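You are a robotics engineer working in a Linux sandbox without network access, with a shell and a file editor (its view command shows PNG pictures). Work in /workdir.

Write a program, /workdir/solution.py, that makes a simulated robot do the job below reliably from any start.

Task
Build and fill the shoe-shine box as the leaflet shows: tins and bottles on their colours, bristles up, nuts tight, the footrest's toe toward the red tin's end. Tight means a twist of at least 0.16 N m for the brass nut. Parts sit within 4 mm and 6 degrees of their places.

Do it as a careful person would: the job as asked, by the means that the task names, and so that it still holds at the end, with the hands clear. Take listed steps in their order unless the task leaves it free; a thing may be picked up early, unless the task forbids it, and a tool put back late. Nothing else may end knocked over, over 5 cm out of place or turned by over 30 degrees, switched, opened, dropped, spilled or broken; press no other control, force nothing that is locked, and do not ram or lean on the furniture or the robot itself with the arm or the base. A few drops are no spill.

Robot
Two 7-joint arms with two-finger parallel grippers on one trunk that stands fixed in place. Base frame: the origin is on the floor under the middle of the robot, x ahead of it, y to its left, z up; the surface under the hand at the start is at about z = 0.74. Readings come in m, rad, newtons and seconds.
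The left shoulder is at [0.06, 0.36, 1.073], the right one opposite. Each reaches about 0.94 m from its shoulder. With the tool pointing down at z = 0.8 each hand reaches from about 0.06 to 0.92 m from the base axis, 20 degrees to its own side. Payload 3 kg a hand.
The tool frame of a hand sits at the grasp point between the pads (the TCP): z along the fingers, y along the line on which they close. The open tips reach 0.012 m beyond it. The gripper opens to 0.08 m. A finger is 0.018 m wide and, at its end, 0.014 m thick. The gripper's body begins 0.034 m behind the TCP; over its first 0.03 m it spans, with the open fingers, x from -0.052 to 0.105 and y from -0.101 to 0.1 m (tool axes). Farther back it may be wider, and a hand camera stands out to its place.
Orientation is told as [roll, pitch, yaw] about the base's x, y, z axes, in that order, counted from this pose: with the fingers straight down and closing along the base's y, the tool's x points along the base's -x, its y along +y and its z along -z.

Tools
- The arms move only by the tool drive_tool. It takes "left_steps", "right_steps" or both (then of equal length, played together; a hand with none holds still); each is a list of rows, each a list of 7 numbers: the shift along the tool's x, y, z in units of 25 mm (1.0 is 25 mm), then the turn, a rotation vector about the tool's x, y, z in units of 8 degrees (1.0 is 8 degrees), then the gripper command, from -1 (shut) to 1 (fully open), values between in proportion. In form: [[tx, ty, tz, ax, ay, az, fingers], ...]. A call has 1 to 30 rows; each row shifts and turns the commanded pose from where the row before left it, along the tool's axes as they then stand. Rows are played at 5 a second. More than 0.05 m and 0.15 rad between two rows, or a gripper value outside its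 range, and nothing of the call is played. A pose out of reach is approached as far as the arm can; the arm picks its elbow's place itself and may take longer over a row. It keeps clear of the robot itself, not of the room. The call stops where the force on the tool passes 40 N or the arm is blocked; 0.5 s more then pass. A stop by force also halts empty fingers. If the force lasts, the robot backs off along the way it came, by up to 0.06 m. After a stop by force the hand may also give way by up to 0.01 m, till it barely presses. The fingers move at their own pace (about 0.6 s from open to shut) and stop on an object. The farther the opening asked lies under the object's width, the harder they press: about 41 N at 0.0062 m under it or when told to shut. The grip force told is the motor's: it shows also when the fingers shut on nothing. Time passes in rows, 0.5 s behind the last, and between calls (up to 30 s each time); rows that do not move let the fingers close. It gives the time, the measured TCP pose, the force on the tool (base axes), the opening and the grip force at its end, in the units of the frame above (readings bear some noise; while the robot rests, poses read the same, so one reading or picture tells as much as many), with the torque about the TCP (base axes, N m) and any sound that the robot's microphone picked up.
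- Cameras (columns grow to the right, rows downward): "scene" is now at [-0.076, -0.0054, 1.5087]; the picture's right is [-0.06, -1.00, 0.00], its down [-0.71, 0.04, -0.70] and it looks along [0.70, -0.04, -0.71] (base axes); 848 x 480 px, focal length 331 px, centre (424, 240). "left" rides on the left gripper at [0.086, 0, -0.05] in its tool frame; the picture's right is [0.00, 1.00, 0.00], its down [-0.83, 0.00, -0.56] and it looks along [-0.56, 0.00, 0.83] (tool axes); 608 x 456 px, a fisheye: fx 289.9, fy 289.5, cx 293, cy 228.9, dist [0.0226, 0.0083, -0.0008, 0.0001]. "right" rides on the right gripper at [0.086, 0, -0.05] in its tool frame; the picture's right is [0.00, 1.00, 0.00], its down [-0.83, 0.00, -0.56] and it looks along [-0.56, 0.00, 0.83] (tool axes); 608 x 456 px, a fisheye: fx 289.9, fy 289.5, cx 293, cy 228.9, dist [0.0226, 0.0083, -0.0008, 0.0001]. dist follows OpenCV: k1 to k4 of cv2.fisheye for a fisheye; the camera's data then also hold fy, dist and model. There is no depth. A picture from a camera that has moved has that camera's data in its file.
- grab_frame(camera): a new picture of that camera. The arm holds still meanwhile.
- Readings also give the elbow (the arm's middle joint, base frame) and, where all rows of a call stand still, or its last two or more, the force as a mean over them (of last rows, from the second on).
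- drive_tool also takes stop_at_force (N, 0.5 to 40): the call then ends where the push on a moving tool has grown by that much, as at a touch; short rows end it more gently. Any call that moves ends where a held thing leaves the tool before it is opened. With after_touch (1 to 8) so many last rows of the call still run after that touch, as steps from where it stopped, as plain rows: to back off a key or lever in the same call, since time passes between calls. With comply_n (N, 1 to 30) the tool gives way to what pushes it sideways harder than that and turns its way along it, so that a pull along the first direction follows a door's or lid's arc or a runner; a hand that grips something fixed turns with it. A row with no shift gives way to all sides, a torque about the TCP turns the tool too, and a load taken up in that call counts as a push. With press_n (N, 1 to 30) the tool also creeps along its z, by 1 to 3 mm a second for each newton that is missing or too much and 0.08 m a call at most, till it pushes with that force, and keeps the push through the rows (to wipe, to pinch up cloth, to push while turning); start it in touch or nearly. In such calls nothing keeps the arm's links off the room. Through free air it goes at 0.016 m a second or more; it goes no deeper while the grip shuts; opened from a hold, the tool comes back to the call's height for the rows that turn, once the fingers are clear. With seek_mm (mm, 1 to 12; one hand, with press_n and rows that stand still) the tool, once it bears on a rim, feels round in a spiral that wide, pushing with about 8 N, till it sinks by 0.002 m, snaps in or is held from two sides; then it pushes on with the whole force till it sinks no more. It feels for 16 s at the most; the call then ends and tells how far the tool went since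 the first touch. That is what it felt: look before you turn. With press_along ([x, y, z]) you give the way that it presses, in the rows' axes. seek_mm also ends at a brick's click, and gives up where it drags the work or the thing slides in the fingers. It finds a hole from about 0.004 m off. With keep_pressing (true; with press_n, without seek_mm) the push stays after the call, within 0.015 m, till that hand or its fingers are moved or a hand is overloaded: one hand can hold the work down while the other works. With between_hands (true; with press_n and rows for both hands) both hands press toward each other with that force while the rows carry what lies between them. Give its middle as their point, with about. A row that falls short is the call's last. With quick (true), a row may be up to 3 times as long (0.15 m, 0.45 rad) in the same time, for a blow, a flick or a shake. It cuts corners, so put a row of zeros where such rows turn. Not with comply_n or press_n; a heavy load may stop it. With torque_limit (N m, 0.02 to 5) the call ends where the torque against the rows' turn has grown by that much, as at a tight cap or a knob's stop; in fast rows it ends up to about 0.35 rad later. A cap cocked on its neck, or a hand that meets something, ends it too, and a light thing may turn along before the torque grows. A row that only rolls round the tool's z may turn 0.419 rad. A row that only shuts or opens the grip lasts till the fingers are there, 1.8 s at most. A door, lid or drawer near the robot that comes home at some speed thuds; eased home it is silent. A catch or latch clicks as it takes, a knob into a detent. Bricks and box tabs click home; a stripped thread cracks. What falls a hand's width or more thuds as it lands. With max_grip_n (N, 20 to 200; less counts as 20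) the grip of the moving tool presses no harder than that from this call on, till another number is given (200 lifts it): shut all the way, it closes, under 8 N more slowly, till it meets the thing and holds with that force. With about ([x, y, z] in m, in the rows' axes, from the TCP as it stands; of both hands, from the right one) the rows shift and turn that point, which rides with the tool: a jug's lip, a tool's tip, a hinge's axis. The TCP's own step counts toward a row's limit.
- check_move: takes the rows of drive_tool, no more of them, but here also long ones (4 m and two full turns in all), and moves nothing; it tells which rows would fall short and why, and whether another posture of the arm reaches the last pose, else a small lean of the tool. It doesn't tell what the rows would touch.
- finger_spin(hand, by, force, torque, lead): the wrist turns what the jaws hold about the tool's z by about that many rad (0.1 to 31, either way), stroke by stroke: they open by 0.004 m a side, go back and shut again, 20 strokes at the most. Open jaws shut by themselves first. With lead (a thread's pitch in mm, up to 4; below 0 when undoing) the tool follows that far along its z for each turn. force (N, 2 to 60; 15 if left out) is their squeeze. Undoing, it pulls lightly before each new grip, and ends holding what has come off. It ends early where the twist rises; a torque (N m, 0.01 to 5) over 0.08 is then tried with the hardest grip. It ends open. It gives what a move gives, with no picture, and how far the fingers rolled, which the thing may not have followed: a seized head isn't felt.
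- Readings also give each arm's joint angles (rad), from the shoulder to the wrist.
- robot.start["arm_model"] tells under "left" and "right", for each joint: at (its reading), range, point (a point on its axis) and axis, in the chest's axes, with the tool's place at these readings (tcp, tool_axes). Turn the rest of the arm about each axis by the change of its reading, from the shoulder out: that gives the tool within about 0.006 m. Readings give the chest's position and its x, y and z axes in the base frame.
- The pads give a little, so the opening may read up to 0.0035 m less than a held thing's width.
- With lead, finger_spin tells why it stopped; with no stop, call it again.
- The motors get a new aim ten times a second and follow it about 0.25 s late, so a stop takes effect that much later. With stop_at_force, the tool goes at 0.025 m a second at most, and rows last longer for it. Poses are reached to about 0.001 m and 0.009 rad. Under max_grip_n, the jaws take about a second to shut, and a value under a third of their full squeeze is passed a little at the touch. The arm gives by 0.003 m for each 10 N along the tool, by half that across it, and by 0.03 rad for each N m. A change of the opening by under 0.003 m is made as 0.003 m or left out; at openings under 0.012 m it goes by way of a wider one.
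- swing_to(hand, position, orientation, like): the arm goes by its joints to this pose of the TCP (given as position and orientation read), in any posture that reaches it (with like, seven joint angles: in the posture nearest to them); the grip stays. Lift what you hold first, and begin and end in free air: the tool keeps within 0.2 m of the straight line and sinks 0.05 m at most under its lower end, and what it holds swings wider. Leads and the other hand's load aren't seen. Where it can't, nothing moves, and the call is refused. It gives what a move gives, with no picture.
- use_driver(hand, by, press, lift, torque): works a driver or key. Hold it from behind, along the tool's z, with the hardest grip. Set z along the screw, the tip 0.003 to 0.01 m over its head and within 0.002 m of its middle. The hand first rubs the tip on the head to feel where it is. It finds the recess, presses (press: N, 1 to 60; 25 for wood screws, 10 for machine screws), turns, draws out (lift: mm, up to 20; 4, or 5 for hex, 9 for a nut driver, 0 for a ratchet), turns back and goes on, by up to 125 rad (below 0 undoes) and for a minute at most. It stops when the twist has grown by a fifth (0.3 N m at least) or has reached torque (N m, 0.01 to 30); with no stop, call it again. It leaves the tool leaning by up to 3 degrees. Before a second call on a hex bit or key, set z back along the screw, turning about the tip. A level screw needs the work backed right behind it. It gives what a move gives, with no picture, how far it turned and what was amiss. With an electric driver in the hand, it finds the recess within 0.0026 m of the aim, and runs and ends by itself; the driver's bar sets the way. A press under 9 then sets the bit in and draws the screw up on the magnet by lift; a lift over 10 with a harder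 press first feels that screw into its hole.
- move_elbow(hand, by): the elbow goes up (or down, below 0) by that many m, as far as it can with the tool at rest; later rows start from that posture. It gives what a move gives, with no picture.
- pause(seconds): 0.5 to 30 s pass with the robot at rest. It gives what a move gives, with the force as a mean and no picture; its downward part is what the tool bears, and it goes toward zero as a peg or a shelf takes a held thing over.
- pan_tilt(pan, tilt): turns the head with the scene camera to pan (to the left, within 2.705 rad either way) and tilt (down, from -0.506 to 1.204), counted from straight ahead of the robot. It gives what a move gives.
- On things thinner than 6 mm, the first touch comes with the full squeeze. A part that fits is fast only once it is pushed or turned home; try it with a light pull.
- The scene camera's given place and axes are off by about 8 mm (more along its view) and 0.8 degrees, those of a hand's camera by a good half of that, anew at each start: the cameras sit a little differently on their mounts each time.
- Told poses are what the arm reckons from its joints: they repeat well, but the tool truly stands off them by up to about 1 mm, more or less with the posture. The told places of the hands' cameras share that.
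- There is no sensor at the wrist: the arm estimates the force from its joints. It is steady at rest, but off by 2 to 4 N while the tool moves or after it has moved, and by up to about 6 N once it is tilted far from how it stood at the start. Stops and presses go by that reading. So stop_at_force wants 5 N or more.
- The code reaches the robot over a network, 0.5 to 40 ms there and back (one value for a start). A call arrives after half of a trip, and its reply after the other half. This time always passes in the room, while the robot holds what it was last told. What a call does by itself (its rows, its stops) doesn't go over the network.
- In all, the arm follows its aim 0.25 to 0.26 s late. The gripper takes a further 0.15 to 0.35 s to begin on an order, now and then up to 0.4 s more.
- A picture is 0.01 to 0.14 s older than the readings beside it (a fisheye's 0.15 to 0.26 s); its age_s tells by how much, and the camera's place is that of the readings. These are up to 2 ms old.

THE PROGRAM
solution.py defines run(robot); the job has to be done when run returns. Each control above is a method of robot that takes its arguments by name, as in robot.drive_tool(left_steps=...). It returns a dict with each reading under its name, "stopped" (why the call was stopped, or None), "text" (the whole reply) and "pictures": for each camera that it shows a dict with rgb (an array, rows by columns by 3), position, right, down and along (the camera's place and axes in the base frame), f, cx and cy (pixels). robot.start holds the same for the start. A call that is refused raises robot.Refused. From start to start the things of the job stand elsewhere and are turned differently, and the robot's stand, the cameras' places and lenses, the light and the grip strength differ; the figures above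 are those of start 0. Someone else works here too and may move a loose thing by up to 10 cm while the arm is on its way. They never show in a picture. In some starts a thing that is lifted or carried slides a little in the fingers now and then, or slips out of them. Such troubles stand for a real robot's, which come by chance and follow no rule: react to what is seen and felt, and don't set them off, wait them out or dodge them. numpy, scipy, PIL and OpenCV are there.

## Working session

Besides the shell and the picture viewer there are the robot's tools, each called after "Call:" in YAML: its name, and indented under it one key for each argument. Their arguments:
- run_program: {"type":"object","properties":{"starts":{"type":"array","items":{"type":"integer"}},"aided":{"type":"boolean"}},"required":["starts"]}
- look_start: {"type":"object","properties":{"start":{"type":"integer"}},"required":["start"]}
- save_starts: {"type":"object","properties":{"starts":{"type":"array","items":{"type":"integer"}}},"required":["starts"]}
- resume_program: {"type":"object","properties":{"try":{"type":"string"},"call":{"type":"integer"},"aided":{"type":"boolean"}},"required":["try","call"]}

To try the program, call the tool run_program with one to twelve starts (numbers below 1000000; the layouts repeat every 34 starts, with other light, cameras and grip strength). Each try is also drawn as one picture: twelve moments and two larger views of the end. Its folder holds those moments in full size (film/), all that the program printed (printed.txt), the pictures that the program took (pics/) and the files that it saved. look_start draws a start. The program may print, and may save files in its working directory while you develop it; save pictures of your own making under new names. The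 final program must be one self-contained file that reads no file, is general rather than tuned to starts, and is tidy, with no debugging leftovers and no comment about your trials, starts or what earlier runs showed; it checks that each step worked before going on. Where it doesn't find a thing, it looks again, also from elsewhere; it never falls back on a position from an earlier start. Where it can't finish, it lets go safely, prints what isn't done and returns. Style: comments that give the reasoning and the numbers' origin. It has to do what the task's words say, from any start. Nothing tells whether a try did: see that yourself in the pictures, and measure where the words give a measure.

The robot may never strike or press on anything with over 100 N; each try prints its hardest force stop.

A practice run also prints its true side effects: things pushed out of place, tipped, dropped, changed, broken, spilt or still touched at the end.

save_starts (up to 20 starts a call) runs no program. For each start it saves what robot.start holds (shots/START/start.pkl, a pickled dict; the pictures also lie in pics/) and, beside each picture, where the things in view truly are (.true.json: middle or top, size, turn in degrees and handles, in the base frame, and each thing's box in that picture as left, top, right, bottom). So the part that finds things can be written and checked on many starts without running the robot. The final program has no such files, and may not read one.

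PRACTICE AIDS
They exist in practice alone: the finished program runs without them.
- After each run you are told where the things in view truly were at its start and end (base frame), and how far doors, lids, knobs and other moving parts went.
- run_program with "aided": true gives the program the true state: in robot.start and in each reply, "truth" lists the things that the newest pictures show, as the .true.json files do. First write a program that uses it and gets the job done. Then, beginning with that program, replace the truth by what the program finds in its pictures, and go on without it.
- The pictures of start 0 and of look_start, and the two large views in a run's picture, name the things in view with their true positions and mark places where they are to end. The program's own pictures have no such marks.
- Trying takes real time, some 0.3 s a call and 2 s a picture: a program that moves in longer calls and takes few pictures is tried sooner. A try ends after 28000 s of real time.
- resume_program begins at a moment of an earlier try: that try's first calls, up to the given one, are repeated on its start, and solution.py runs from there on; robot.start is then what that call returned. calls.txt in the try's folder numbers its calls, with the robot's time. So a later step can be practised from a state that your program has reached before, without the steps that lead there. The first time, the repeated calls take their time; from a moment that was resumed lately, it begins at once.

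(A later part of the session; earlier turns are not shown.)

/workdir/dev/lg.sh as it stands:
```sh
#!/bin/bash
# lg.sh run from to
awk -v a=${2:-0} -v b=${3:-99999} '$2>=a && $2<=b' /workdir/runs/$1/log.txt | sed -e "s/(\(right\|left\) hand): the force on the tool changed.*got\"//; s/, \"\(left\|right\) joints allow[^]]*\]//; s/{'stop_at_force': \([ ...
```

```bash
cd /workdir/dev; cat src/60_plan.py
```

```text
# ---------------------------------------------------------------------------
# Planning: which hand takes a thing, how, and by which way
# ---------------------------------------------------------------------------

SPARE = 5 * MM        # room on either side of a thing between the open fingers
RELEASE = 3 * MM      # the same when letting go, where the thing lies between them for sure
HOVER = 12 * MM       # a held thing waits this far above its holder while the camera checks both
RACK_MOUTH = 16 * MM  # the depth of the racks' slots
LEAST_ROOM = 0.4 * MM  # between the padded hand and anything else
STAND_OFF = 55 * MM   # from this far back the hand's camera has the thing in the middle of its picture


class Grasp:
    """The tool's pose in a thing's axes. The fingers close along closing, and come along approach turned by lean about it."""

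    def __init__(self, point, closing, approach, lean, width, cost):
        y = np.array(closing, float)
        z = carry(frame(turn=y * lean * DEG), approach)
        self.pose = frame(np.array(point) * MM)
        self.pose[:3, :3] = np.stack([np.cross(y, z), y, z], 1)
        self.width, self.cost = width * MM, cost


def grasps_of(kind):
    """All the ways to hold a part. The cost prefers a square hold near its middle."""
    across, inward = (0, 1, 0), (0, 0, -1)
    slight, any_lean = range(-40, 41, 10), range(-150, 151, 5)

    def aside(lean, by):
        # A hand that comes from the side stays short of the axis, so that its tips clear the ground under a lying part.
        return by * np.sign(lean) * (abs(lean) > 30)

    if 'tin' in kind:
        ways = [((0, 0, z), lean, 51.5, (z - 19) / 6 + (lean / 25) ** 2) for z in (19, 21, 23) for lean in slight]
    elif 'bottle' in kind:
        ways = [((aside(lean, 4), 0, z), lean, width, cost + min((lean / 45) ** 2, 1.5)) for lean in any_lean
                for z, width, cost in ((69, 21.6, 0.2), (47, 27.6, 0), (33, 27.6, 0), (14, 27.6, 0.5))]
    elif kind == 'dauber':
        ways = [((aside(lean, by), 0, z), lean, width, cost + min((lean / 45) ** 2, 1.5)) for lean in any_lean
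                for z, by, width, cost in ((56, 8.5, 15.3, 0.5), (50, 8.5, 15.3, 0.2), (42, 8.5, 15.3, 0),
                                           (34, 8.5, 15.3, 0.1), (7, 7, 22, 0.8))]
    elif kind == 'brush':
        ways = [((x, 0, z), lean, 27.5, (x / 25) ** 2 + (z - 15) / 4 + (lean / 25) ** 2)
                for x in (-32, -16, 0, 16, 32) for z in (15, 17, 19, 21) for lean in slight]
    elif kind == 'nut':
        ways = [((0, 0, z), lean, 26, (z - 15) / 4 + min((lean / 20) ** 2, 2)) for z in (15, 17, 19) for lean in range(-55, 56, 5)]
    elif kind == 'bridge':
        ways = [((x, 0, z), lean, 36, (x / 40) ** 2 + (lean / 25) ** 2 + (z - 13) / 8)
                for x in (-40, -20, 0, 20, 40) for z in (13, 17.5, 20) for lean in slight]
    elif kind == 'footrest':
        ways = [((x, 0, 21), lean, 49 + 0.15 * x, (x / 20) ** 2 + (lean / 25) ** 2) for x in (-15, 0, 10) for lean in slight]
    else:
        length, thickness, height = 2 * SHAPES[kind].solids[0].corners.max(0) / MM * (1, 1, 0.5)
        ways = [((x, 0, height - depth), lean, thickness, (x / 70) ** 2 + (lean / 25) ** 2 + (4 - depth) / 10)
                for x in np.arange(-105, 106, 15) if abs(x) < length / 2 - 9 for depth in (-2, 4) for lean in slight]
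    grasps = [Grasp(point, across, inward, lean, width, cost) for point, lean, width, cost in ways]
    if kind == 'footrest':
        # It has no symmetry that would turn the hand round. Tipped over, only its heel bar can be had.
        grasps += [Grasp(point, (0, -1, 0), inward, lean, width, cost) for point, lean, width, cost in ways]
        grasps += [Grasp((-33, y, z), (side, 0, 0), inward, lean, 4.5, 3 + (lean / 40) ** 2 + (z - 38) / 2 + abs(y) / 20)
                   for side in (-1, 1) for lean in slight for y in (-10, 0, 10) for z in (38.5, 40, 41.5)]
    points = SHAPES[kind].points
    return [g for g in grasps if block_distance(carry(inverse(g.pose), points), padded_hand(g.width + 2 * SPARE)) > 0]


def symmetries_of(kind):
    """The turns about its own z that leave a part as it is."""
    step = 360 if kind == 'footrest' else 15 if is_round(kind) else 180
    return np.array([turn(z=angle * DEG) for angle in range(0, 360, step)])


GRASPS = {kind: grasps_of(kind) for kind in SHAPES}
SYMMETRIES = {kind: symmetries_of(kind) for kind in SHAPES}


class Station:
    """A pose at which a thing is taken or set down, and what each grasp of each arm costs there.

    The thing comes down from rise above it. square allows only grasps along the thing's own axis.
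    rocking lets the hand come 7 degrees askew, which reaches 25 mm farther; a light, loose thing
    rocks into line as the fingers shut.
    """

    def __init__(self, arms, obstacles, kind, pose, rise=RACK_MOUTH + HOVER, spare=SPARE, square=False, rocking=False):
        self.arms, self.obstacles, self.grasps, self.spare = arms, obstacles, GRASPS[kind], spare
        if is_round(kind):
            # Start from the roll at which the fingers close level.
            pose = pose @ turn(z=heading(pose[2, :2]))
        rocks = np.array([0, -7, 7] if rocking else [0]) * DEG
        self.poses = np.concatenate([pose @ nudged(np.eye(4), spin=(rock, 0, 0), about=(0, 0, 7 * MM)) @ SYMMETRIES[kind] for rock in rocks])
        holds = np.array([grasp.pose for grasp in self.grasps])
        tools = self.poses @ holds[:, None]
        self.efforts = np.array([np.maximum(arm.effort(tools), arm.effort(shift(z=rise) @ tools)) for arm in arms])
        self.efforts += 2 * np.repeat(rocks != 0, len(SYMMETRIES[kind]))
        for failed in obstacles.failures:
            # What has gone wrong once is tried from another side: 15 mm or 30 degrees make a difference.
            change = (tools - failed)[..., :3, :] / (0.7, 0.7, 0.7, 15 * MM)
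            self.efforts += 3 * np.exp(-np.sum(change ** 2, (-1, -2)))
        self.efforts[:, square & (holds[:, 2, 2] > -0.999)] = np.inf
        self.costs = self.efforts.min(-1)   # at the least, as long as the room for the hand is not checked
        self.checked = {}

    def check(self, way):
        """Finds the one of the thing's like poses at which this (arm, grasp) has it easiest."""
        grasp, efforts = self.grasps[way[1]], self.efforts[way]
        hand = padded_hand(grasp.width + 2 * self.spare)
        self.costs[way], self.checked[way] = np.inf, None
        for k in np.argsort(efforts):
            if efforts[k] >= self.costs[way]:
                break
            room = np.inf
            # The empty hand comes and goes along its fingers, the loaded one straight up and down.
            for back, up in ((0, 0), (12 * MM, 0), (30 * MM, 0), (STAND_OFF, 0), (0, 20 * MM)):
                tool = shift(z=up) @ self.poses[k] @ grasp.pose @ shift(z=-back)
                room = min(room, self.obstacles.clearance(tool, hand, 6 * MM))
                if room < LEAST_ROOM:
                    break
            cost = efforts[k] + (1 - room / (6 * MM)) ** 2
            if room >= LEAST_ROOM and cost < self.costs[way]:
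                self.costs[way], self.checked[way] = cost, self.poses[k]


class Leg:
    """One carry: an arm takes a thing with a grasp and sets it down at a goal.

    start and goal are the thing's poses, each turned by the symmetry that suits the arm. place is
    the place in the box that the goal stands for, or None if the thing is only set down for a new grip.
    """

    def __init__(self, cost, arm, grasp, start, goal):
        self.cost, self.arm, self.grasp, self.start, self.goal = cost, arm, grasp, start, goal
        self.place = None


def plan_leg(start, goal, limit=np.inf):
    """The cheapest carry under limit from one station to another, or None."""
    while True:
        costs = start.costs + goal.costs + [grasp.cost for grasp in start.grasps]
        way = np.unravel_index(costs.argmin(), costs.shape)
        if not costs[way] < limit:
            return None
        unchecked = [station for station in (start, goal) if way not in station.checked]
        if not unchecked:
            return Leg(costs[way], start.arms[way[0]], start.grasps[way[1]], start.checked[way], goal.checked[way])
        unchecked[0].check(way)


def resting_poses(obstacles, thing, goal, lying):
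    """Free places where a thing can wait for a new grip: upright, or lying with its top toward the robot or a side."""
    if thing.kind == 'footrest':
        poses = [SOCKETS, SOCKETS @ turn(z=np.pi)]
    else:
        poses = [pose for kind, pose in RACKS if kind == thing.kind]
    if poses:
        above_holder = bounding_block(thing.shape) + [0, 0, 0, 0, 20 * MM, 0]
        return [pose for pose in poses if not lying and obstacles.clearance(pose, above_holder, standing=True) > 2 * MM]
    lean = turn(y=-(94 if thing.kind == 'dauber' else 90) * DEG * lying)
    yaws = (0, 40, -40, 80, -80) if lying else [0] if is_round(thing.kind) else (0, 45, 90, 135)
    stances = stances_of(thing.shape, lean, np.multiply(yaws, DEG))
    cells = level_grid(shift(z=BOARD_Z), (-0.175, 0.11), (-0.4, 0.41), 15 * MM).reshape(-1, 3)
    cells = cells[ground(cells) == BOARD_Z]
    # Best are places on the way, near the robot and far from other things: there the hands have the most choice.
    room = cKDTree(obstacles.points[obstacles.points[:, 2] > BOARD_Z + 13 * MM, :2]).query(cells[:, :2])[0]
    cost = np.linalg.norm(cells - thing.centre, axis=1) + np.linalg.norm(cells - goal[:3, 3], axis=1)
    chosen = []
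    for cell in cells[np.argsort(cost + 2 * cells[:, 0] - (2 + 5 * lying) * np.minimum(room, 0.1))]:
        if len(poses) < 10 + 15 * lying and all(np.linalg.norm(cell - other) > 45 * MM for other in chosen):
            free = [frame(cell) @ stance for stance in stances
                    if obstacles.clearance(frame(cell) @ stance, bounding_block(thing.shape), 16 * MM, standing=True) > 15 * MM]
            poses, chosen = poses + free, chosen + [cell] * bool(free)
    return poses


def plan_carry(arms, obstacles, thing, place, goal):
    """The first leg of the cheapest way to bring a thing to its place, or None.

    If no one grasp suits both ends, the thing is stood up on the way, and a lying one that is hard
    to reach is first laid nearer. Each further leg counts as much as a quite awkward grasp.
    """
    kind, extra = thing.kind, 4
    start = Station(arms, obstacles, kind, thing.pose, rocking=kind == 'brush')
    # Stations from which the place can be reached, each with the cost of the legs that follow.
    onward = [(0, Station(arms, obstacles, kind, goal, place.mouth + HOVER, RELEASE, square=kind == 'nut'))]
    best, total = plan_leg(start, onward[0][1]), np.inf
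    if best:
        best.place, total = place, best.cost
    stations = functools.cache(lambda lying: [Station(arms, obstacles, kind, pose)
                                              for pose in resting_poses(obstacles, thing, goal, lying)])
    for lying in (False, True, True) if kind == 'dauber' or 'bottle' in kind else (False,):
        if total < extra + 3 or (lying and best):
            break
        reached = []
        for station in stations(lying):
            rest = total - extra
            for cost, target in sorted(onward, key=lambda way: way[0])[:5]:
                leg = plan_leg(station, target, rest - cost)
                rest = cost + leg.cost if leg else rest
            if rest < total - extra:
                reached.append((rest + extra, station))
                if leg := plan_leg(start, station, total - extra - rest):
                    best, total = leg, leg.cost + extra + rest
        onward = reached if lying else onward + reached
    return best


def lean_and_yaw(arm, pose, twist):
    """A tool pose as a lean from straight down (rotation vector) after a yaw, counted the way the wrist gets to that twist."""
    axis = np.cross(-UP, pose[:3, 2])
    lean = unit(axis) * np.arctan2(np.linalg.norm(axis), -pose[2, 2])
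    yaw = heading((frame(turn=-lean) @ pose @ DOWN)[:2, 0])
    expected = twist + heading(pose[:3, 3] - arm.shoulder)
    return lean, expected + wrapped(yaw - expected)


def route(arm, obstacles, goal):
    """Poses that lead the tool up, across at the lowest height that keeps clear of everything, and down to goal."""
    start = arm.aim
    (lean_a, yaw_a), (lean_b, yaw_b) = lean_and_yaw(arm, start, arm.twist), lean_and_yaw(arm, goal, arm.posture(goal)[1])
    count = int(max(np.linalg.norm(goal[:2, 3] - start[:2, 3]) / (20 * MM),
                    (abs(yaw_b - yaw_a) + np.linalg.norm(lean_b - lean_a)) / (7 * DEG))) + 2
    level = [frame(start[:3, 3] + share * (goal[:3, 3] - start[:3, 3]), lean_a + share * (lean_b - lean_a))
             @ turn(z=yaw_a + share * (yaw_b - yaw_a)) @ DOWN for share in np.linspace(0, 1, count)]
    hand = padded_hand(max(arm.opening, arm.gap))

    def free(pose):
        return obstacles.clearance(pose, hand) >= 8 * MM and (
            not arm.load or obstacles.clearance(pose @ arm.hold, bounding_block(arm.load.shape)) >= 11 * MM)

    # The empty hand keeps over the height of a bottle, in case one has been moved into its way.
    for height in np.arange(max(min(start[2, 3], goal[2, 3]), 0 if arm.load else 0.09), 0.42, 15 * MM):
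        raised = [arm.within_reach(shift(z=max(0, height - pose[2, 3])) @ pose) for pose in level]
        if all(free(pose) for pose in raised):
            # The arm follows a quarter of a second late; a row at rest keeps it from cutting a corner.
            return np.array([raised[0], *raised, raised[-1], goal])
    raise Trouble('no free way for the hand')


ATTITUDES = np.array([turn(z=side * DEG) @ turn(y=lean * DEG) @ turn(z=yaw * DEG) @ DOWN for lean in (0, 15, 30, 45)
                      for side in range(0, 360 if lean else 1, 30) for yaw in range(0, 360, 30)])


def looking_at(target, distance, gaze):
    """Tool poses from which the hand's camera has a point at this distance and this angle from the tool's axis, and its places."""
    poses, sight = ATTITUDES.copy(), np.array([-np.sin(gaze), 0, np.cos(gaze)])
    poses[:, :3, 3] = target - poses[:, :3, :3] @ (np.array([86, 0, -50]) * MM + distance * sight)
    return poses, target - distance * poses[:, :3, :3] @ sight


def viewpoint(arms, scene, target, distance, taken):
    """An arm and a tool pose for looking at a point, from another side than the views already taken."""
    # The camera looks 34 degrees off the tool's axis, and the fingers fill its picture from 50 degrees on.
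    poses, eyes = looking_at(target, distance, 20 * DEG)
    costs = 4 * (1 - (eyes[:, 2] - target[2]) / distance) + sum(
        4 * np.exp(-np.sum((eyes - view.pose[:3, 3]) ** 2, 1) / (0.5 * distance) ** 2) for view in taken)
    options = [(cost, arm, k) for rank, arm in enumerate(arms) for k, cost in enumerate(costs + arm.effort(poses) + rank)]
    obstacles, hand = scene.obstacles(), padded_hand(FULL_OPENING)
    for cost, arm, k in sorted(options, key=lambda option: option[0]):
        if np.isfinite(cost) and obstacles.clearance(poses[k], hand, 20 * MM) >= 20 * MM:
            return arm, poses[k]
    return None, None


def side_view(arm, scene):
    """A pose from which the other hand's camera sees the thing in this one from the side, or None."""
    thing, helper, obstacles = arm.load, arm.other, scene.obstacles()
    target, normal = thing.centre, arm.aim[:3, 1]
    poses, eyes = map(np.concatenate, zip(*[looking_at(target, distance, 32 * DEG) for distance in (0.28, 0.33, 0.39, 0.46)]))
    # The other hand is to go down, draw back and go home while the helper stands there.
    busy = np.array([shift(z=-60 * MM) @ arm.aim, arm.aim @ shift(z=-60 * MM)] + [
        between(arm.aim, arm.park, share) for share in (0, 0.25, 0.5)])
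    # A view is worth the more the nearer it is, and the more squarely it shows the plane of the pads.
    worths = 8 * (0.3 + abs(unit(eyes - target) @ normal)) * 0.3 / np.linalg.norm(eyes - target, axis=1)
    # From lower than 23 degrees the base shows too flat to tie the two views together.
    usable = (helper.room(poses, busy) > 0) & (unit(eyes - target)[:, 2] > np.sin(23 * DEG))
    efforts = np.where(usable, helper.effort(poses), np.inf)
    points = carry(thing.pose, thing.shape.points[::len(thing.shape.points) // 60 + 1])
    hiding = scene.others(thing) + [(hand_shape(round(arm.gap / MM), True), arm.aim)]
    best, chosen = 0, None
    for k in np.argsort(efforts - worths)[:60]:
        if efforts[k] - worths[k] >= best:
            break
        hidden = [shape.hides(carry(inverse(pose), points), carry(inverse(pose), eyes[k]), 0) for shape, pose in hiding]
        cost = efforts[k] - worths[k] * (1 - np.any(hidden, 0).mean())
        if cost < best and obstacles.clearance(poses[k], padded_hand(FULL_OPENING), 20 * MM) >= 20 * MM:
            if helper.room(route(helper, obstacles, poses[k]), arm.aim[None]).min() > 0:
                best, chosen = cost, poses[k]
    return chosen
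```

```bash
cd /workdir/dev; cat src/70_job.py
```

```text
# ---------------------------------------------------------------------------
# The job
# ---------------------------------------------------------------------------

TRIES = 12           # carries and looks spent on one place before the job is given up
TWISTS = [0.25] * 6 + [0.2] * 3   # N m, call by call: well over the 0.16 that counts as tight, at last a little less for a weak grip
TOUCH, PUSH = 7, 15  # N; the force reading is off by up to 4 N while the arm moves
SEATED = 4.5 * MM    # a part that stays higher than this has caught on something; the lowest rim is 6 mm high
# Offsets along and across a part (mm) for its attempts at a holder; the boards' play is 0.5 to 1 mm each way.
ATTEMPTS = ((0, 0), (0, 0), (0, 0.6), (0, -0.6), (1, 0), (-1, 0))
LOOSE_PARTS = (-0.245, 0.21, -0.57, -0.1)   # the work board's right end and the table round it


def downward(x, y, z, yaw=0.0, pitch=0.0):
    return shift(x, y, z) @ turn(z=yaw) @ turn(y=pitch) @ DOWN


class Job:
    def __init__(self, robot):
        self.robot = robot
        self.arms = [Arm(robot, side) for side in ('right', 'left')]
        self.arms[0].other, self.arms[1].other = self.arms[::-1]
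        self.scene = Scene()

    # -- Looking ------------------------------------------------------------

    def spot_base(self):
        """The base's pose in the robot's axes, to about 3 cm, from the head camera."""
        best = (-1.0, None)
        for head in (None, (0.0, 0.85), (0.3, 0.8), (-0.3, 0.8)):
            if head:
                self.robot.pan_tilt(pan=head[0], tilt=head[1])
            self.robot.pause(seconds=0.5)
            view = View(self.robot.grab_frame(camera='scene')['pictures']['scene'], np.eye(4))
            # The table is at 0.74 m, and the hands reach it from about 0.45 to 0.95 m ahead.
            found = match_base(view, shift(0.7, 0, 0.74 - TABLE_Z), 0.25, np.arange(-20, 21, 5) * DEG, 4 * MM)
            best = max(best, found, key=lambda found: found[0])
            if best[0] > 0.4:
                break
        return best[1]

    def calibrate_arm(self, arm, guess):
        """Looks at the base from four sides, which fixes the arm's pose of the box and its camera's errors."""
        for turned in (0, 20 * DEG, -20 * DEG):
            arm.box, arm.mount = guess, np.eye(4)
            reach, outward = np.linalg.norm(arm.shoulder[:2]), heading(-arm.shoulder)
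            views = []
            for yaw, pitch, back, height in ((0, -10, 0.14, 0.17), (75, 10, 0.09, 0.2), (0, 22, 0.1, 0.2), (-75, 10, 0.09, 0.2)):
                # A hand that leans toward the robot reaches less far.
                back = max(back, reach - (0.66 if pitch > 15 else 0.74))
                pose = turn(z=outward + turned) @ downward(-back, 0, height, yaw * DEG - turned, pitch * DEG)
                arm.move([shift(z=60 * MM) @ pose, pose] if not views else [pose])
                views.append(arm.look())
            base, support = calibrate(views, np.eye(4))
            if support > 0.33:
                break
        else:
            raise Trouble('the base was not found')
        arm.box = guess @ base
        for view in views:
            view.rebase(base)
        # Most of the work board's two ends is bare, so their median colour is the board's.
        board = np.vstack([level_grid(shift(z=BOARD_Z), (-0.195, 0.125), ends, 8 * MM).reshape(-1, 3)
                           for ends in ((-0.43, -0.16), (0.16, 0.43))])
        colours = [sample(view.smooth, view.project(board)[None])[0][view.clear(board, self.scene.others())] for view in views]
        arm.gain = BOARD_COLOUR / np.median(np.vstack(colours), 0)
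        return views

    def survey(self):
        """Finds the base, the leaflet and the loose parts."""
        for arm in self.arms:
            arm.move([arm.park])
        guess, views = self.spot_base(), []
        for arm in self.arms[::-1]:
            views += self.calibrate_arm(arm, guess)
            if arm.side == 'left':
                arm.move([arm.park])
        if not self.scene.find_leaflet(views):
            # Unseen, it is taken to stand as near as it can, right behind the work board.
            self.scene.leaflet.pose = shift(WORK_BOARD.high[0], 0, TABLE_Z)
        arm, views = self.arms[0], []
        for x, y, pitch in ((-0.13, -0.25, 15), (-0.13, -0.41, 15), (0, -0.41, 0), (0, -0.25, 0)):
            self.go(arm, arm.within_reach(downward(x, y, 0.2, 0, pitch * DEG)))
            views.append(arm.look())
        self.scene.search(self.scene.lost, views, LOOSE_PARTS)

    def review(self, point, reach, distance):
        """Looks at a spot from three sides and brings the scene up to date there."""
        views = []
        for _ in range(3):
            arm, pose = viewpoint(sorted(self.arms, key=lambda arm: arm.is_parked), self.scene, point, distance, views)
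            if arm:
                arm.opening = FULL_OPENING
                self.go(arm, pose)
                views.append(arm.look())
        if views:
            self.scene.update(views, around(point, reach))
        for thing in self.scene.things:
            if thing.pose is not None and np.linalg.norm(thing.centre - point) < 60 * MM and distance < 0.22:
                thing.sure = True

    def hunt(self, thing, distance):
        """Looks for a lost part where it was seen last, and then all over the table."""
        spots = [np.array([x, y, BOARD_Z]) for x in (-0.13, 0.13) for y in np.arange(-0.48, 0.5, 0.24)]
        if thing.last_seen is not None:
            last = thing.last_seen * (1, 1, 0)
            spots = [last] + sorted(spots, key=lambda spot: np.linalg.norm(spot - last))
        for spot in spots:
            if thing.pose is None:
                self.review(spot, 0.145, distance)

    def looks(self, arm):
        """The hand's own view and, if the other hand is watching, that one's too."""
        scene, helper, views = self.scene, arm.other, [arm.look()]
        base_seen = scene.track_base(views)
        if not helper.is_parked:
            view = helper.look()
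            view.in_front.append((hand_shape(round(arm.gap / MM), True), arm.pose))
            if not base_seen:
                scene.track_base([view])
            elif (base := scene.base_in([view])) is not None:
                # The two arms disagree by about a millimetre. The base, which both see, takes that out.
                view.rebase(base @ inverse(scene.base.pose))
            views.append(view)
        return views

    # -- Carrying -----------------------------------------------------------

    def travel(self, arm, goal):
        """Takes a hand to a pose through free air. Returns False if its joints or the other arm do not let it."""
        arm.raise_elbow()
        way = route(arm, self.scene.obstacles(arm.load), goal)
        # The balls round the two arms are some 2 cm too large on either side.
        if arm.room(way, arm.other.pose[None]).min() < -40 * MM:
            return False
        stopped = arm.drive(way, step=25 * MM if arm.load else 35 * MM)
        if stopped not in (None, SHORT):
            raise Trouble(f'the {arm.side} arm was stopped: {stopped}')
        return not stopped

    def park(self, arm):
        if not (arm.is_parked or self.travel(arm, arm.park)):
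            arm.unwind()

    def go(self, arm, goal):
        """Like travel, after the other hand has made room, and with a second try from a fresh posture."""
        self.park(arm.other)
        if self.travel(arm, goal):
            return True
        arm.unwind()
        return self.travel(arm, goal)

    def watch(self, arm):
        """Has the other hand look on, since a hand's own camera cannot tell how far along its line of sight a thing has slid."""
        arm.other.opening = FULL_OPENING
        pose = side_view(arm, self.scene)
        if pose is not None and not self.travel(arm.other, pose):
            self.park(arm.other)

    def approach(self, thing, leg):
        """Brings the open hand before a thing and looks. Returns the tool's pose for the grasp, or None if the plan no longer fits."""
        arm, scene = leg.arm, self.scene
        grasp = inverse(thing.pose) @ leg.start @ leg.grasp.pose
        planned = thing.pose @ grasp
        arm.opening = min(leg.grasp.width + 2 * SPARE, FULL_OPENING)
        if not self.go(arm, arm.within_reach(planned @ shift(z=-STAND_OFF))):
            scene.failures.append(planned)
            return None
        view = arm.look()
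        neighbours = [t for t in scene.things if t is not thing and t.pose is not None and not t.place and not t.sure
                      and np.linalg.norm(t.centre - planned[:3, 3]) < 0.13]
        for other, least in [(thing, DOUBTFUL if thing.sure else FOUND)] + [(t, GONE) for t in neighbours]:
            score = scene.refit(other, [view], wide=other is thing)
            if score is not None and score < least:
                other.sure = False
                self.review(other.centre, 0.125, 0.21)
                return None
        tool = thing.pose @ grasp
        room = scene.obstacles(thing).clearance(tool, padded_hand(arm.opening))
        return tool if room > -1 * MM and apart(tool, planned)[0] < 6 * MM else None

    def take(self, thing, leg, tool):
        arm, grasp = leg.arm, leg.grasp

        def check(as_planned, otherwise):
            if not as_planned:
                self.scene.failures.append(tool)
                arm.load = None
                thing.lose()
                raise Trouble(otherwise)

        arm.settle(tool @ shift(z=-35 * MM), 0.8 * MM)
        arm.drive([tool], step=4 * MM, stop_at_force=TOUCH + 1)
        check(apart(arm.pose, tool)[0] < 3.5 * MM, f'the fingers met something on their way to the {thing.kind}')
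        arm.grip(0)
        # The pads give by up to 3.5 mm.
        check(-4 * MM < arm.gap - grasp.width < 2.5 * MM, f'the fingers shut to {arm.gap / MM:.1f} mm on the {thing.kind}')
        # The pads centre and square the thing; only what lies along them stays as the hand found it.
        off = inverse(arm.pose) @ tool
        arm.load, arm.hold = thing, frame(off[:3, 3] * (1, 0, 1), rotation_vector(off) * (0, 1, 0)) @ inverse(grasp.pose)
        thing.place, thing.sure = None, False
        # No part weighs as much as PUSH, so one that pulls harder is caught on something.
        stopped = arm.drive([shift(z=30 * MM) @ arm.aim], step=5 * MM, stop_at_force=PUSH)
        check(not stopped, f'the {thing.kind} did not come up with the hand')

    def check_hold(self, arm):
        """Looks at the thing in the fingers, which may have slid, and at what it is to be set on."""
        views, scene, thing = self.looks(arm), self.scene, arm.load
        if arm.gap < 2 * MM:
            raise Trouble(f'the {thing.kind} has slipped out')
        for other in scene.things:
            if other.place and other.kind in ('end board', 'bridge') and thing.kind in ('bridge', 'nut', 'footrest'):
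                scene.refit(other, views)
        scene.fit_held(thing, arm.pose, views)
        arm.hold = inverse(arm.pose) @ thing.pose

    def lower(self, arm, goal, mouth, feel):
        """Lowers the held thing from over its holder's mouth. Returns how far above its seat it stays."""
        thing, tool = arm.load, goal @ inverse(arm.hold)

        def height():
            return arm.pose[2, 3] - tool[2, 3]

        if self.scene.obstacles(thing).clearance(tool, padded_hand(arm.gap)) < -3 * MM:
            raise Trouble(f'the {thing.kind} has slid so that the hand has no room')
        if not arm.settle(shift(z=mouth + 5 * MM) @ tool):
            raise Trouble(f'the hand does not get to where the {thing.kind} goes')
        if is_long(thing.kind):
            # Caught at one end, a long part swings in the fingers before any force shows. The cameras see that.
            arm.drive([shift(z=mouth - 7 * MM) @ tool], step=2 * MM, stop_at_force=TOUCH)
            expected = thing.pose
            self.check_hold(arm)
            if height() > mouth - 3 * MM or carry(thing.pose - expected, thing.shape.corners)[:, 2].max() > 4 * MM:
                return mouth
        arm.drive([shift(z=-3 * MM) @ tool], step=2 * MM, stop_at_force=TOUCH)
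        if feel and height() > mouth - 3 * MM:
            arm.drive([arm.aim] * 5, press_n=10, seek_mm=3, press_along=[float(v) for v in -arm.pose[2, :3]])
            arm.told_aim = arm.told
        if SEATED < height() < mouth - 2 * MM and thing.kind != 'nut':
            arm.drive([shift(z=-height() - 4 * MM) @ arm.aim], step=2 * MM, stop_at_force=PUSH)
        return height()

    def set_down(self, arm, pose, place=None):
        """Sets the held thing down at a pose, or into the place that this stands for, with a new look each time it catches."""
        scene, thing = self.scene, arm.load
        mouth = place.mouth if place else RACK_MOUTH
        on_stud = place is not None and thing.kind == 'nut'
        like = inverse(place.goal(scene)) @ pose if place else None

        def goal():
            return place.goal(scene) @ like if place else pose

        for attempt, (along, across) in enumerate(ATTEMPTS):
            over = shift(z=mouth + HOVER) @ goal() @ inverse(arm.hold)
            if attempt:
                arm.move([shift(z=over[2, 3] - arm.aim[2, 3]) @ arm.aim, over], step=8 * MM)
            elif self.go(arm, over):
                self.watch(arm)
            else:
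                raise Trouble(f'the hand does not get to where the {thing.kind} goes')
            self.check_hold(arm)
            height = self.lower(arm, goal() @ shift(along * MM, across * MM), mouth, feel=bool(place) and (attempt > 0 or on_stud))
            # A nut comes to rest where its thread begins, half way down the stud's free end.
            if height < (mouth - 4 * MM if on_stud else SEATED):
                return
        raise Trouble(f'the {thing.kind} does not go down')

    def let_go(self, arm, width):
        thing, arm.load = arm.load, None
        thing.pose = rested(thing.shape, thing.pose)
        # Under 12 mm the fingers would first open wider of their own accord.
        arm.grip(max(width + 2 * RELEASE, 12.5 * MM))
        arm.back_off()

    def carry(self, thing, leg):
        tool = self.approach(thing, leg)
        if tool is None:
            return
        arm, origin = leg.arm, tool @ inverse(leg.grasp.pose)
        self.take(thing, leg, tool)
        try:
            self.set_down(arm, leg.goal, leg.place)
        except Trouble:
            if self.still_holds(arm):
                self.scene.failures.append(leg.goal @ leg.grasp.pose)
                arm.move([shift(z=15 * MM) @ arm.aim], step=8 * MM)
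                self.set_down(arm, origin)
                self.let_go(arm, leg.grasp.width)
                self.confirm(arm, thing)
            raise
        thing.place = leg.place
        if thing.kind == 'nut' and leg.place:
            arm.load = None
            self.spin(arm, thing, leg.grasp)
        else:
            self.let_go(arm, leg.grasp.width)
        self.confirm(arm, thing)

    def still_holds(self, arm):
        arm.call('pause', seconds=1)
        if arm.load and arm.gap < 2 * MM:
            arm.load.lose()
            arm.load = None
        return arm.load is not None

    def confirm(self, arm, thing):
        """Looks at a thing that the hand has just left."""
        score = self.scene.refit(thing, self.looks(arm))
        # A placed part was felt to sit, and may show poorly for glare, shade and its neighbours.
        if (score is not None and score < (GONE if thing.place else FOUND)) or (thing.place and not thing.place.holds(self.scene, thing)):
            self.review(thing.centre, 0.1, 0.21)
        elif thing.place:
            thing.sure = True

    # -- The nuts -----------------------------------------------------------

    def spin(self, arm, nut, grasp):
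        """Runs a nut down its stud, with the fingers round it, until it bears and stands a tight nut's twist."""
        place, middle = nut.place, arm.pose[:2, 3]
        lowest = place.goal(self.scene)[2, 3] + grasp.pose[2, 3]
        twists = 0
        for torque in TWISTS:
            # The thread has a pitch of 1 mm.
            reply = arm.call('finger_spin', hand=arm.side, by=31, lead=1, torque=torque, force=20)
            arm.told_aim, arm.opening = arm.told, arm.gap
            twisted = 'torque asked' in (reply['stopped'] or '')
            twists = twists + 1 if twisted else 0
            # Fingers that rub may end a call too. A tight nut ends the next one at once, or, if weak fingers
            # slide round it, every one. Either way the hand has to be down at the thread's end.
            place.tight = twisted and (reply['fingers rolled'] < 1 or twists > 2) and arm.pose[2, 3] < lowest + SEATED
            if place.tight or (reply['stopped'] and not twisted):
                break
            # The hand wanders by a millimetre as it turns.
            arm.settle(downward(*middle, max(arm.pose[2, 3], lowest), heading((arm.pose @ DOWN)[:2, 0])), 0.5 * MM)
        if place.tight:
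            nut.pose = place.goal(self.scene)
        arm.back_off()

    def tighten(self, place):
        """Takes hold of a nut that is on its stud already."""
        nut = place.filler(self.scene)
        station = Station(self.arms, self.scene.obstacles(nut), 'nut', nut.pose, square=True)
        leg = plan_leg(station, station)
        if not leg:
            raise Trouble('no hand reaches the nut')
        tool = self.approach(nut, leg)
        if tool is not None:
            leg.arm.settle(tool @ shift(z=-20 * MM))
            leg.arm.move([tool], step=4 * MM, stop_at_force=TOUCH)
            self.spin(leg.arm, nut, leg.grasp)
            self.confirm(leg.arm, nut)

    # -- The whole ----------------------------------------------------------

    def advance(self, places):
        """Does the next thing that brings one of these places nearer to being done."""
        scene = self.scene
        if scene.lost:
            thing = scene.lost[0]
            self.hunt(thing, 0.22 if places[0].tries >= TRIES / 2 else 0.27)
            # A search of the whole table is worth making only twice.
            places[0].tries += 1 if thing.pose is not None else TRIES / 2 + 1
            return
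        if places[0].filler(scene):
            places[0].tries += 1
            return self.tighten(places[0])
        place, thing, leg = choose_leg(self.arms, scene, places)
        place.tries += 1
        if not leg:
            parts = [t for t in scene.things if t.kind == place.kind and not t.place]
            place.tries += 2
            self.review(parts[int(place.tries) % len(parts)].centre, 0.125, 0.21)
        elif not (thing.sure or (thing.clear and is_level(thing.pose))):
            # One picture does not tell how a thing leans.
            self.review(thing.centre, 0.07, 0.19)
        else:
            self.carry(thing, leg)

    def recover(self):
        """Frees the hands after trouble. What one still holds is lowered onto whatever is under it."""
        for arm in self.arms:
            if not arm.is_parked:
                if self.still_holds(arm):
                    arm.drive([shift(z=-0.3) @ arm.aim], step=5 * MM, stop_at_force=TOUCH)
                    thing = arm.load
                    self.let_go(arm, arm.gap)
                    thing.lose()
                else:
                    arm.grip(max(arm.opening, arm.gap + 2 * RELEASE))
                    arm.back_off()

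    def undone(self):
        """The places of the first step that is not done."""
        steps = ([place for place in step if not place.is_done(self.scene)] for step in self.scene.steps)
        return next((places for places in steps if places), [])

    def build(self):
        """Works through the leaflet, and looks the box over when all is done."""
        looked_over = False
        while (places := self.undone()) or not looked_over:
            if any(place.tries > TRIES for place in places):
                return
            try:
                looked_over = not places
                if places:
                    self.advance(places)
                else:
                    self.review(carry(self.scene.base.pose, UP * 60 * MM), 0.16, 0.3)
            except Trouble as trouble:
                print(f'Trying again: {trouble}.')
                self.recover()


def run(robot):
    job = Job(robot)
    try:
        job.survey()
        job.build()
        for arm in job.arms:
            job.park(arm)
    except Trouble as trouble:
        print(f'Stopped: {trouble}.')
    left = [place.kind for place in job.scene.places if not place.is_done(job.scene)]
    print('Not done: ' + ', '.join(left) + '.' if left else 'The box is built and filled.')
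```

```bash
cd /workdir/dev; ls ../runs | tail -12; W=200 ./lg.sh 018_start64 380 1500 | grep -v " look \| base " | head -150
```

```text
014_start61
015_start61
016_start49
017_start49
018_start36
018_start41
018_start44
018_start50
018_start54
018_start62
018_start64
018_start95
 187 380.4 * drive_tool F15 row 5 } [-0.4, 0.6, -1.9] 0.0498
 187 380.4 -> 0.0088
 192 383.9 hold brown tin 2 0.24 [0.5 0. -2.1] [-0. -0. 0.] before err[-0.8 -0.3 8.5] after err[-1.3 -0.6 10.5] T0 Y-88.0
 192 383.9 lower right [-104.9 -353.2 -14. ] t0.1 y35.5 0.0160
 200 396.4 * drive_tool F7 row 8 } [0.4, -0.2, 0.6] 0.0498
 201 397.9 * drive_tool F15 row 5 } [0.5, 0.6, 0.4] 0.0498
 201 397.9 -> 0.0106
 206 401.4 hold brown tin 2 0.28 [0.2 0.1 -0.1] [-0. 0.3 0. ] before err[-1.1 -0.7 10.2] after err[-1.3 -0.8 10.3] T0 Y-88.0
 206 401.4 lower right [-104.2 -354.1 -14. ] t0.1 y35.5 0.0160
 214 413.2 * drive_tool F7 row 7 } [1.2, 0.4, 0.9] 0.0498
 215 414.6 * drive_tool F15 row 4 } [1.1, 0.1, 0.7] 0.0498
 215 414.6 -> 0.0111
 220 418.1 hold brown tin 2 0.24 [0. 0.1 -0.1] [0. 0. 0.] before err[-0.9 -0.7 10.2] after err[-0.9 -0.7 10.2] T0 Y-88.0
 220 418.1 lower right [-103.7 -353.1 -14. ] t0.1 y35.5 0.0160
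 224 424.5 * drive_tool F7 row 7 } [0.3, 0.9, -0.7] 0.0498
 225 426.0 * drive_tool F15 row 5 } [-0.2, 0.5, 0.9] 0.0498
 225 426.0 -> 0.0110
 230 429.5 hold brown tin 2 0.24 [-0.3 -0.1 -0. ] [-0. 0.1 -0. ] before err[-1.3 -0.7 10.4] after err[-1. -0.6 10.5] T0 Y-89.0
 230 429.5 lower right [-105.3 -354.2 -14. ] t0.1 y35.5 0.0160
 238 441.6 * drive_tool F7 row 8 } [-0.4, 0.0, -0.2] 0.0498
 239 442.9 * drive_tool F15 row 4 } [-0.3, 0.1, -0.6] 0.0498
 239 442.9 -> 0.0109
 239 442.9 TROUBLE set_down the brown tin does not go down
 239 442.9 TROUBLE carry the brown tin does not go down
 239 442.9 recover
 241 445.4 * drive_tool F7 row 2 } [-0.4, 0.0, -0.2] 0.0498
 248 453.3 hunt brown tin 0.2700
 248 453.3 review [-104.7 -353.2 0. ] 0.1450 0.2700
 260 479.7 refit white bottle 0.76 d[-0.5 0.7 0.1] a0.4 err[-0.2 1.1 -0. ] T90 Y180.0
 260 479.7 refit nut 0.80 d[0. 0.9 0. ] a0.0 err[0.6 0.3 0. ] T0 Y156.0
 260 479.7 refit nut 0.70 d[0.1 1.2 0. ] a0.0 err[0.6 0.2 0. ] T0 Y107.0
 260 479.7 refit footrest 0.78 d[-0.4 -0.1 -0.1] a0.3 err[0.2 -0.4 -1.1] T0 Y-90.0
 260 479.7 found brown tin [-103.7 -352.9 -14. ] t0.1 y0.1 0.74 err[0.3 0.1 -0.2] T0 Y-89.0
 260 479.7 search took 2 leaflet [159.5 37.5 -21.5] t0.2 y1.4
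 260 479.7 carry brown tin right c0.9 g[0. 0. 21.] l-0 place
 263 489.9 refit brown tin 0.63 d[-0.1 0. -0. ] a0.0 err[0.1 0.1 -0.2] T0 Y-89.0
 263 489.9 refit nut 0.74 d[-0.1 -0.7 0. ] a0.0 err[0.5 -0.4 0. ] T0 Y156.0
 263 489.9 refit nut 0.67 d[-0.2 -1. 0. ] a0.0 err[0.4 -0.7 0. ] T0 Y107.0
 263 489.9 refit footrest 0.64 d[0.4 0.3 0.3] a0.3 err[0.6 -0.1 -0.8] T0 Y-90.0
 267 497.4 set_down right [-47.2 20.3 -0.1] t0.2 y130.9 P:brown tin
 268 503.1 side 0.2s [-48.4 212.5 185.5] t150.0 y90.0
 273 510.5 hold brown tin 2 0.44 [-0.9 0.3 0.5] [-0. -1.2 -0. ] before err[1.9 -0.7 0.7] after err[0.9 -0.1 0.2] T0 Y2.0
 273 510.5 lower right [-47.5 20.4 0.5] t0.2 y130.9 0.0070
 275 514.9 * drive_tool F7 row 8 } [1.2, 0.0, -0.9] 0.0504
 275 514.9 -> 0.0006
 282 520.5 refit brown tin P 0.33 d[-0.6 0. -0. ] a0.1 err[0.4 -0.6 -0.6] T0 Y2.0
 282 520.5 carry black tin left c0.7 g[0. 0. 21.] l-0 place
 286 534.9 refit black tin 0.70 d[-0.1 0.7 -0. ] a0.0 err[0.5 0.6 -0.2] T0 Y-57.0
 286 534.9 refit nut 0.63 d[0. 1.5 -0. ] a0.0 err[0.5 1.1 0. ] T0 Y156.0
 286 534.9 refit nut 0.64 d[0.2 1.9 0. ] a0.0 err[0.6 1.2 0. ] T0 Y107.0
 290 542.4 set_down left [-43.8 93.3 0. ] t0.1 y-77.6 P:black tin
 291 547.4 side 0.2s [86.1 -42. 190.2] t150.0 y-26.3
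 296 557.0 hold black tin 2 0.47 [-0.3 0.7 1. ] [-0.1 -0.9 0. ] before err[-0.7 0.1 -0.5] after err[0.2 -0.1 -1.4] T0 Y-40.0
 296 557.0 lower left [-42.7 93.1 -0.1] t0.1 y-77.6 0.0070
 304 569.3 -> 0.0004
 311 575.3 refit black tin P 0.47 d[0.2 -0.3 -0.1] a0.3 err[0.4 0.4 -1.2] T0 Y-39.0
 311 575.3 carry brush right c0.7 g[0. 0. 17.] l-0 place
 316 591.7 refit brush 0.60 d[-0.4 0.2 0. ] a0.3 err[1. -0.8 0.3] T0 Y142.0
 316 591.7 refit blue bottle 0.59 d[0.1 0.2 0. ] a0.2 err[0.5 -0.8 -0.6] T0 Y6.0
 316 591.7 refit footrest None 
 321 600.3 set_down right [23.8 -49.9 0. ] t0.1 y87.2 P:brush
 322 606.3 side 0.3s [-105.1 85.2 194.2] t150.0 y153.7
 327 614.4 hold brush 2 0.37 [1. 0.6 -1. ] [0. -0.3 0.3] before err[1.1 0.1 -0.5] after err[0.4 -0.8 0.5] T0 Y-93.0
 327 614.4 lower right [23.4 -49.6 0.2] t0.1 y87.2 0.0070
 331 620.8 * drive_tool F7 row 5 } [-1.0, 0.7, -1.5] 0.0272
 331 620.8 -> 0.0086
 336 624.3 hold brush 2 0.36 [0.2 -0.1 0.1] [-0. -0.2 -0.2] before err[0.2 -0.5 0.4] after err[0.3 -0.7 0.3] T1 Y-92.0
 336 624.3 lower right [23.5 -49.5 0.1] t0.0 y87.2 0.0070
 342 633.9 * drive_tool F7 row 8 } [-1.8, 0.2, 0.6] 0.0272
 342 633.9 -> 0.0020
 349 639.7 refit brush P 0.38 d[-1.3 0.2 -0.3] a0.6 err[-0.4 -0.2 1.3] T0 Y-93.0
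 349 639.7 review [189.4 -227.7 -15.6] 0.0700 0.1900
 359 677.7 refit dauber 0.65 d[1.8 1.4 -0.4] a1.2 err[-0.9 0.6 0. ] T94 Y118.0
 359 677.7 carry dauber right c3.2 g[-7. 0. 7.] l-105 via [-131.9 -190. -2.1] t94.0 y0.0
 362 698.8 refit dauber 0.62 d[0. -0.1 -0.1] a0.3 err[-0.8 0.6 -0. ] T94 Y118.0
 362 698.8 refit blue bottle 0.67 d[0. 0.7 0. ] a0.1 err[0.5 -0.1 -0.6] T0 Y6.0
 366 705.9 set_down right [-131.9 -190. -2.1] t94.0 y0.0 None
 368 713.6 side 0.3s [-204.2 -7.8 184.8] t150.0 y123.7
 373 722.2 hold dauber 2 0.48 [-0.9 0.2 0.2] [-0. -0.3 -0.1] before err[2.2 -0.3 -1. ] after err[1.1 -0.5 -0.9] T94 Y-63.0
 373 722.2 lower right [-131.9 -190. -2.1] t94.0 y0.0 0.0160
 381 735.0 -> -0.0009
 388 741.0 refit dauber 0.44 d[-0.7 -0.1 -0.1] a0.3 err[1.3 0.1 -0.1] T94 Y-64.0
 388 741.0 review [-160.7 -189.9 -4.1] 0.0700 0.1900
 398 766.9 refit dauber 0.49 d[-0.1 -0.3 0.3] a1.0 err[1.2 -0.2 0.2] T94 Y-64.0
 398 766.9 found dauber [-132.8 -190.5 -2.4] t92.7 y-90.4 0.45 err[1.1 -0.3 0.3] T94 Y-64.0
 398 766.9 search took 1 leaflet [159.5 37.5 -21.5] t0.2 y1.4
 398 766.9 carry dauber left c5.9 g[8.5 0. 50. ] l60 place
 403 785.1 refit dauber 0.51 d[-1.4 0.8 -0.2] a1.9 err[-0.3 0.5 0.1] T94 Y-64.0
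 403 785.1 refit nut 0.33 d[-1.5 0.7 0. ] a0.0 err[-1. 1.8 0. ] T0 Y156.0
 403 785.1 refit nut 0.45 d[-1.6 0.2 -0. ] a0.0 err[-1. 1.4 0. ] T0 Y107.0
 403 785.1 carry dauber left c6.3 g[-8.5 0. 42. ] l-40 place
 407 795.2 refit dauber 0.47 d[0.7 -0.6 2.2] a2.4 err[0.4 -0.1 2.3] T94 Y-64.0
 407 795.2 refit nut 0.74 d[1.5 -1.2 0.1] a0.0 err[0.5 0.7 0.1] T0 Y156.0
 407 795.2 refit nut 0.80 d[1.4 -0.9 0.1] a0.0 err[0.4 0.4 0.1] T0 Y107.0
 411 802.3 set_down left [30.1 15.1 0.1] t0.1 y-133.2 P:dauber
 412 808.3 side 0.2s [61.3 -125.1 183.1] t150.0 y-56.3
 417 816.5 hold dauber 2 0.32 [-1.3 0. 1.8] [0.1 -0.8 -0.1] before err[2.1 0.9 0.6] after err[0.5 -0.9 0.1] T3 Y-123.0
 417 816.5 lower left [30.6 14.3 0.8] t0.1 y-133.4 0.0070
 425 830.8 * drive_tool F7 row 8 } [0.0, 0.7, 0.9] 0.014
 425 830.8 -> 0.0012
 432 836.7 refit dauber P 0.57 d[0.1 -0.5 0.4] a0.1 err[0.2 -0.9 0.4] T0 Y-124.0
 432 836.7 carry blue bottle right c0.0 g[0. 0. 47.] l-0 place
 433 839.0 elbow left
 437 851.3 refit blue bottle 0.73 d[-0.2 -0.5 0. ] a0.3 err[0.4 -0.6 -0.5] T0 Y6.0
 437 851.3 refit footrest 0.71 d[0.1 -0. 0. ] a0.5 err[0.7 -0.1 -0.8] T0 Y-90.0
 441 858.5 set_down right [32.5 57. 0.5] t0.1 y70.4 P:blue bottle
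 442 864.6 side 0.1s [-43.2 251.3 189.5] t135.0 y157.8
 447 872.1 hold blue bottle 2 0.39 [0.2 0.6 0.5] [0.4 0. -0. ] before err[0.7 -0.9 0.2] after err[0.1 -0.9 -0.3] T1 Y24.0
 447 872.1 lower right [32.6 58.9 -0.3] t0.2 y70.4 0.0070
 455 884.6 * drive_tool F7 row 8 } [0.5, -0.2, 0.0] 0.0268
 455 884.6 -> 0.0013
 462 890.3 refit blue bottle P 0.51 d[0.3 0.4 -0.8] a0.4 err[0.7 -0.9 -1.3] T0 Y24.0
 462 890.3 review [-23.2 -488.9 -12. ] 0.0700 0.1900
 468 907.0 elbow right
 475 920.6 refit white bottle 0.80 d[0.3 -0.5 -0.1] a0.5 err[0.2 0.6 -0.1] T90 Y180.0
 475 920.6 carry white bottle right c3.2 g[-4. 0. 47.] l-45 via [-85. -400. -14.] t0.0 y90.0
 478 929.5 refit white bottle 0.69 d[0.3 0.1 0.4] a0.8 err[0.5 0.7 0.3] T90 Y180.0
 484 939.1 set_down right [-85. -400. -14.] t0.0 y90.0 None
 485 945.7 side 0.0s [-30.8 -244.7 162.7] t135.0 y22.2
 491 957.3 hold white bottle 2 0.43 [-1.7 0.9 0.9] [-0. 0. -0.2] before err[1.3 -1.5 -2.2] after err[0.5 0.3 -1.7] T1 Y-9.0
 491 957.3 lower right [-85. -400. -14.] t0.0 y90.0 0.0160
 499 970.2 * drive_tool F7 row 12 } [0.6, 1.1, -0.2] 0.0268
 499 970.2 -> -0.0004
 506 975.6 refit white bottle 0.66 d[-0.3 -1.6 -0. ] a0.1 err[0.6 -0.9 -0.6] T0 Y-9.0
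 506 975.6 carry white bottle right c0.0 g[0. 0. 47.] l-0 place
 511 990.9 refit white bottle 0.60 d[-0.9 0.3 -0. ] a0.1 err[-0.3 -0.6 -0.6] T0 Y-9.0
 511 990.9 refit nut 0.70 d[0.2 -1. -0. ] a0.0 err[0.6 -0.3 0.1] T0 Y156.0
 511 990.9 refit footrest 0.62 d[0.2 0.1 -0. ] a0.1 err[0.9 -0. -0.9] T0 Y-90.0
 515 998.1 set_down right [35.4 104.4 -0.3] t0.0 y72.4 P:white bottle
 517 1006.3 side 0.2s [-61.3 271.4 211.7] t150.0 y120.0
 522 1012.7 hold white bottle 2 0.30 [0.5 0.2 1. ] [-0.1 -0.2 0. ] before err[-0.4 -1.9 11.4] after err[-0.7 -2.3 10.3] T0 Y32.0
 522 1012.7 lower right [34.6 104.5 -0.1] t0.1 y72.5 0.0070
 529 1022.8 * drive_tool F7 row 4 } [0.8, -0.7, -1.9] 0.0264
 529 1022.8 -> 0.0119
 534 1026.0 hold white bottle 2 0.33 [-0.3 0.1 -0.2] [-0.2 0.2 0. ] before err[-0. -1.5 9.8] after err[-0.1 -1.3 10. ] T2 Y32.0
 534 1026.0 lower right [34.6 104.7 -0.2] t0.1 y72.4 0.0070
 538 1031.9 * drive_tool F7 row 4 } [0.5, -1.5, -1.0] 0.0264
 539 1049.0 * drive_tool SEEK {'stopped': None, 'the right tool went since the first touch': [-0.001, -0.001, -0.0006]} [0.2, 0.0, 5.6] 0.0264
 539 1049.0 -> 0.0116
 544 1052.5 hold white bottle 2 0.34 [-0.1 0.4 0.2] [0. 0.2 -0. ] before err[-0.8 -1.3 9.3] after err[-1.1 -1.2 9.2] T1 Y31.0
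 544 1052.5 lower right [33.9 105.1 -0.2] t0.1 y72.5 0.0070
 552 1063.7 * drive_tool F7 row 4 } [0.2, 1.2, -1.8] 0.0264
 553 1080.8 * drive_tool SEEK {'stopped': None, 'the right tool went since the first touch': [-0.0015, 0.0005, -0.0003]} [0.8, -5.6, 7.0] 0.0264
 553 1080.8 -> 0.0111
 558 1084.0 hold white bottle 2 0.37 [-0.6 -0.1 -0. ] [-0.1 0.5 0. ] before err[-0.2 -1.4 9.4] after err[0.1 -0.9 9.4] T1 Y31.0
 558 1084.0 lower right [33.4 106.2 -0.2] t0.1 y72.9 0.0070
 565 1094.0 * drive_tool F7 row 4 } [-0.3, -1.7, 0.1] 0.0264
 566 1111.2 * drive_tool SEEK {'stopped': None, 'the right tool went since the first touch': [-0.0015, 0.0006, -0.0001]} [0.1, -3.6, 8.6] 0.0264
 566 1111.2 -> 0.0110
 571 1114.5 hold white bottle 2 0.33 [-0.1 0.1 0.1] [-0.2 0.3 0. ] before err[-0.1 -0.2 9.2] after err[-0.2 -0.1 9.1] T1 Y30.0
```

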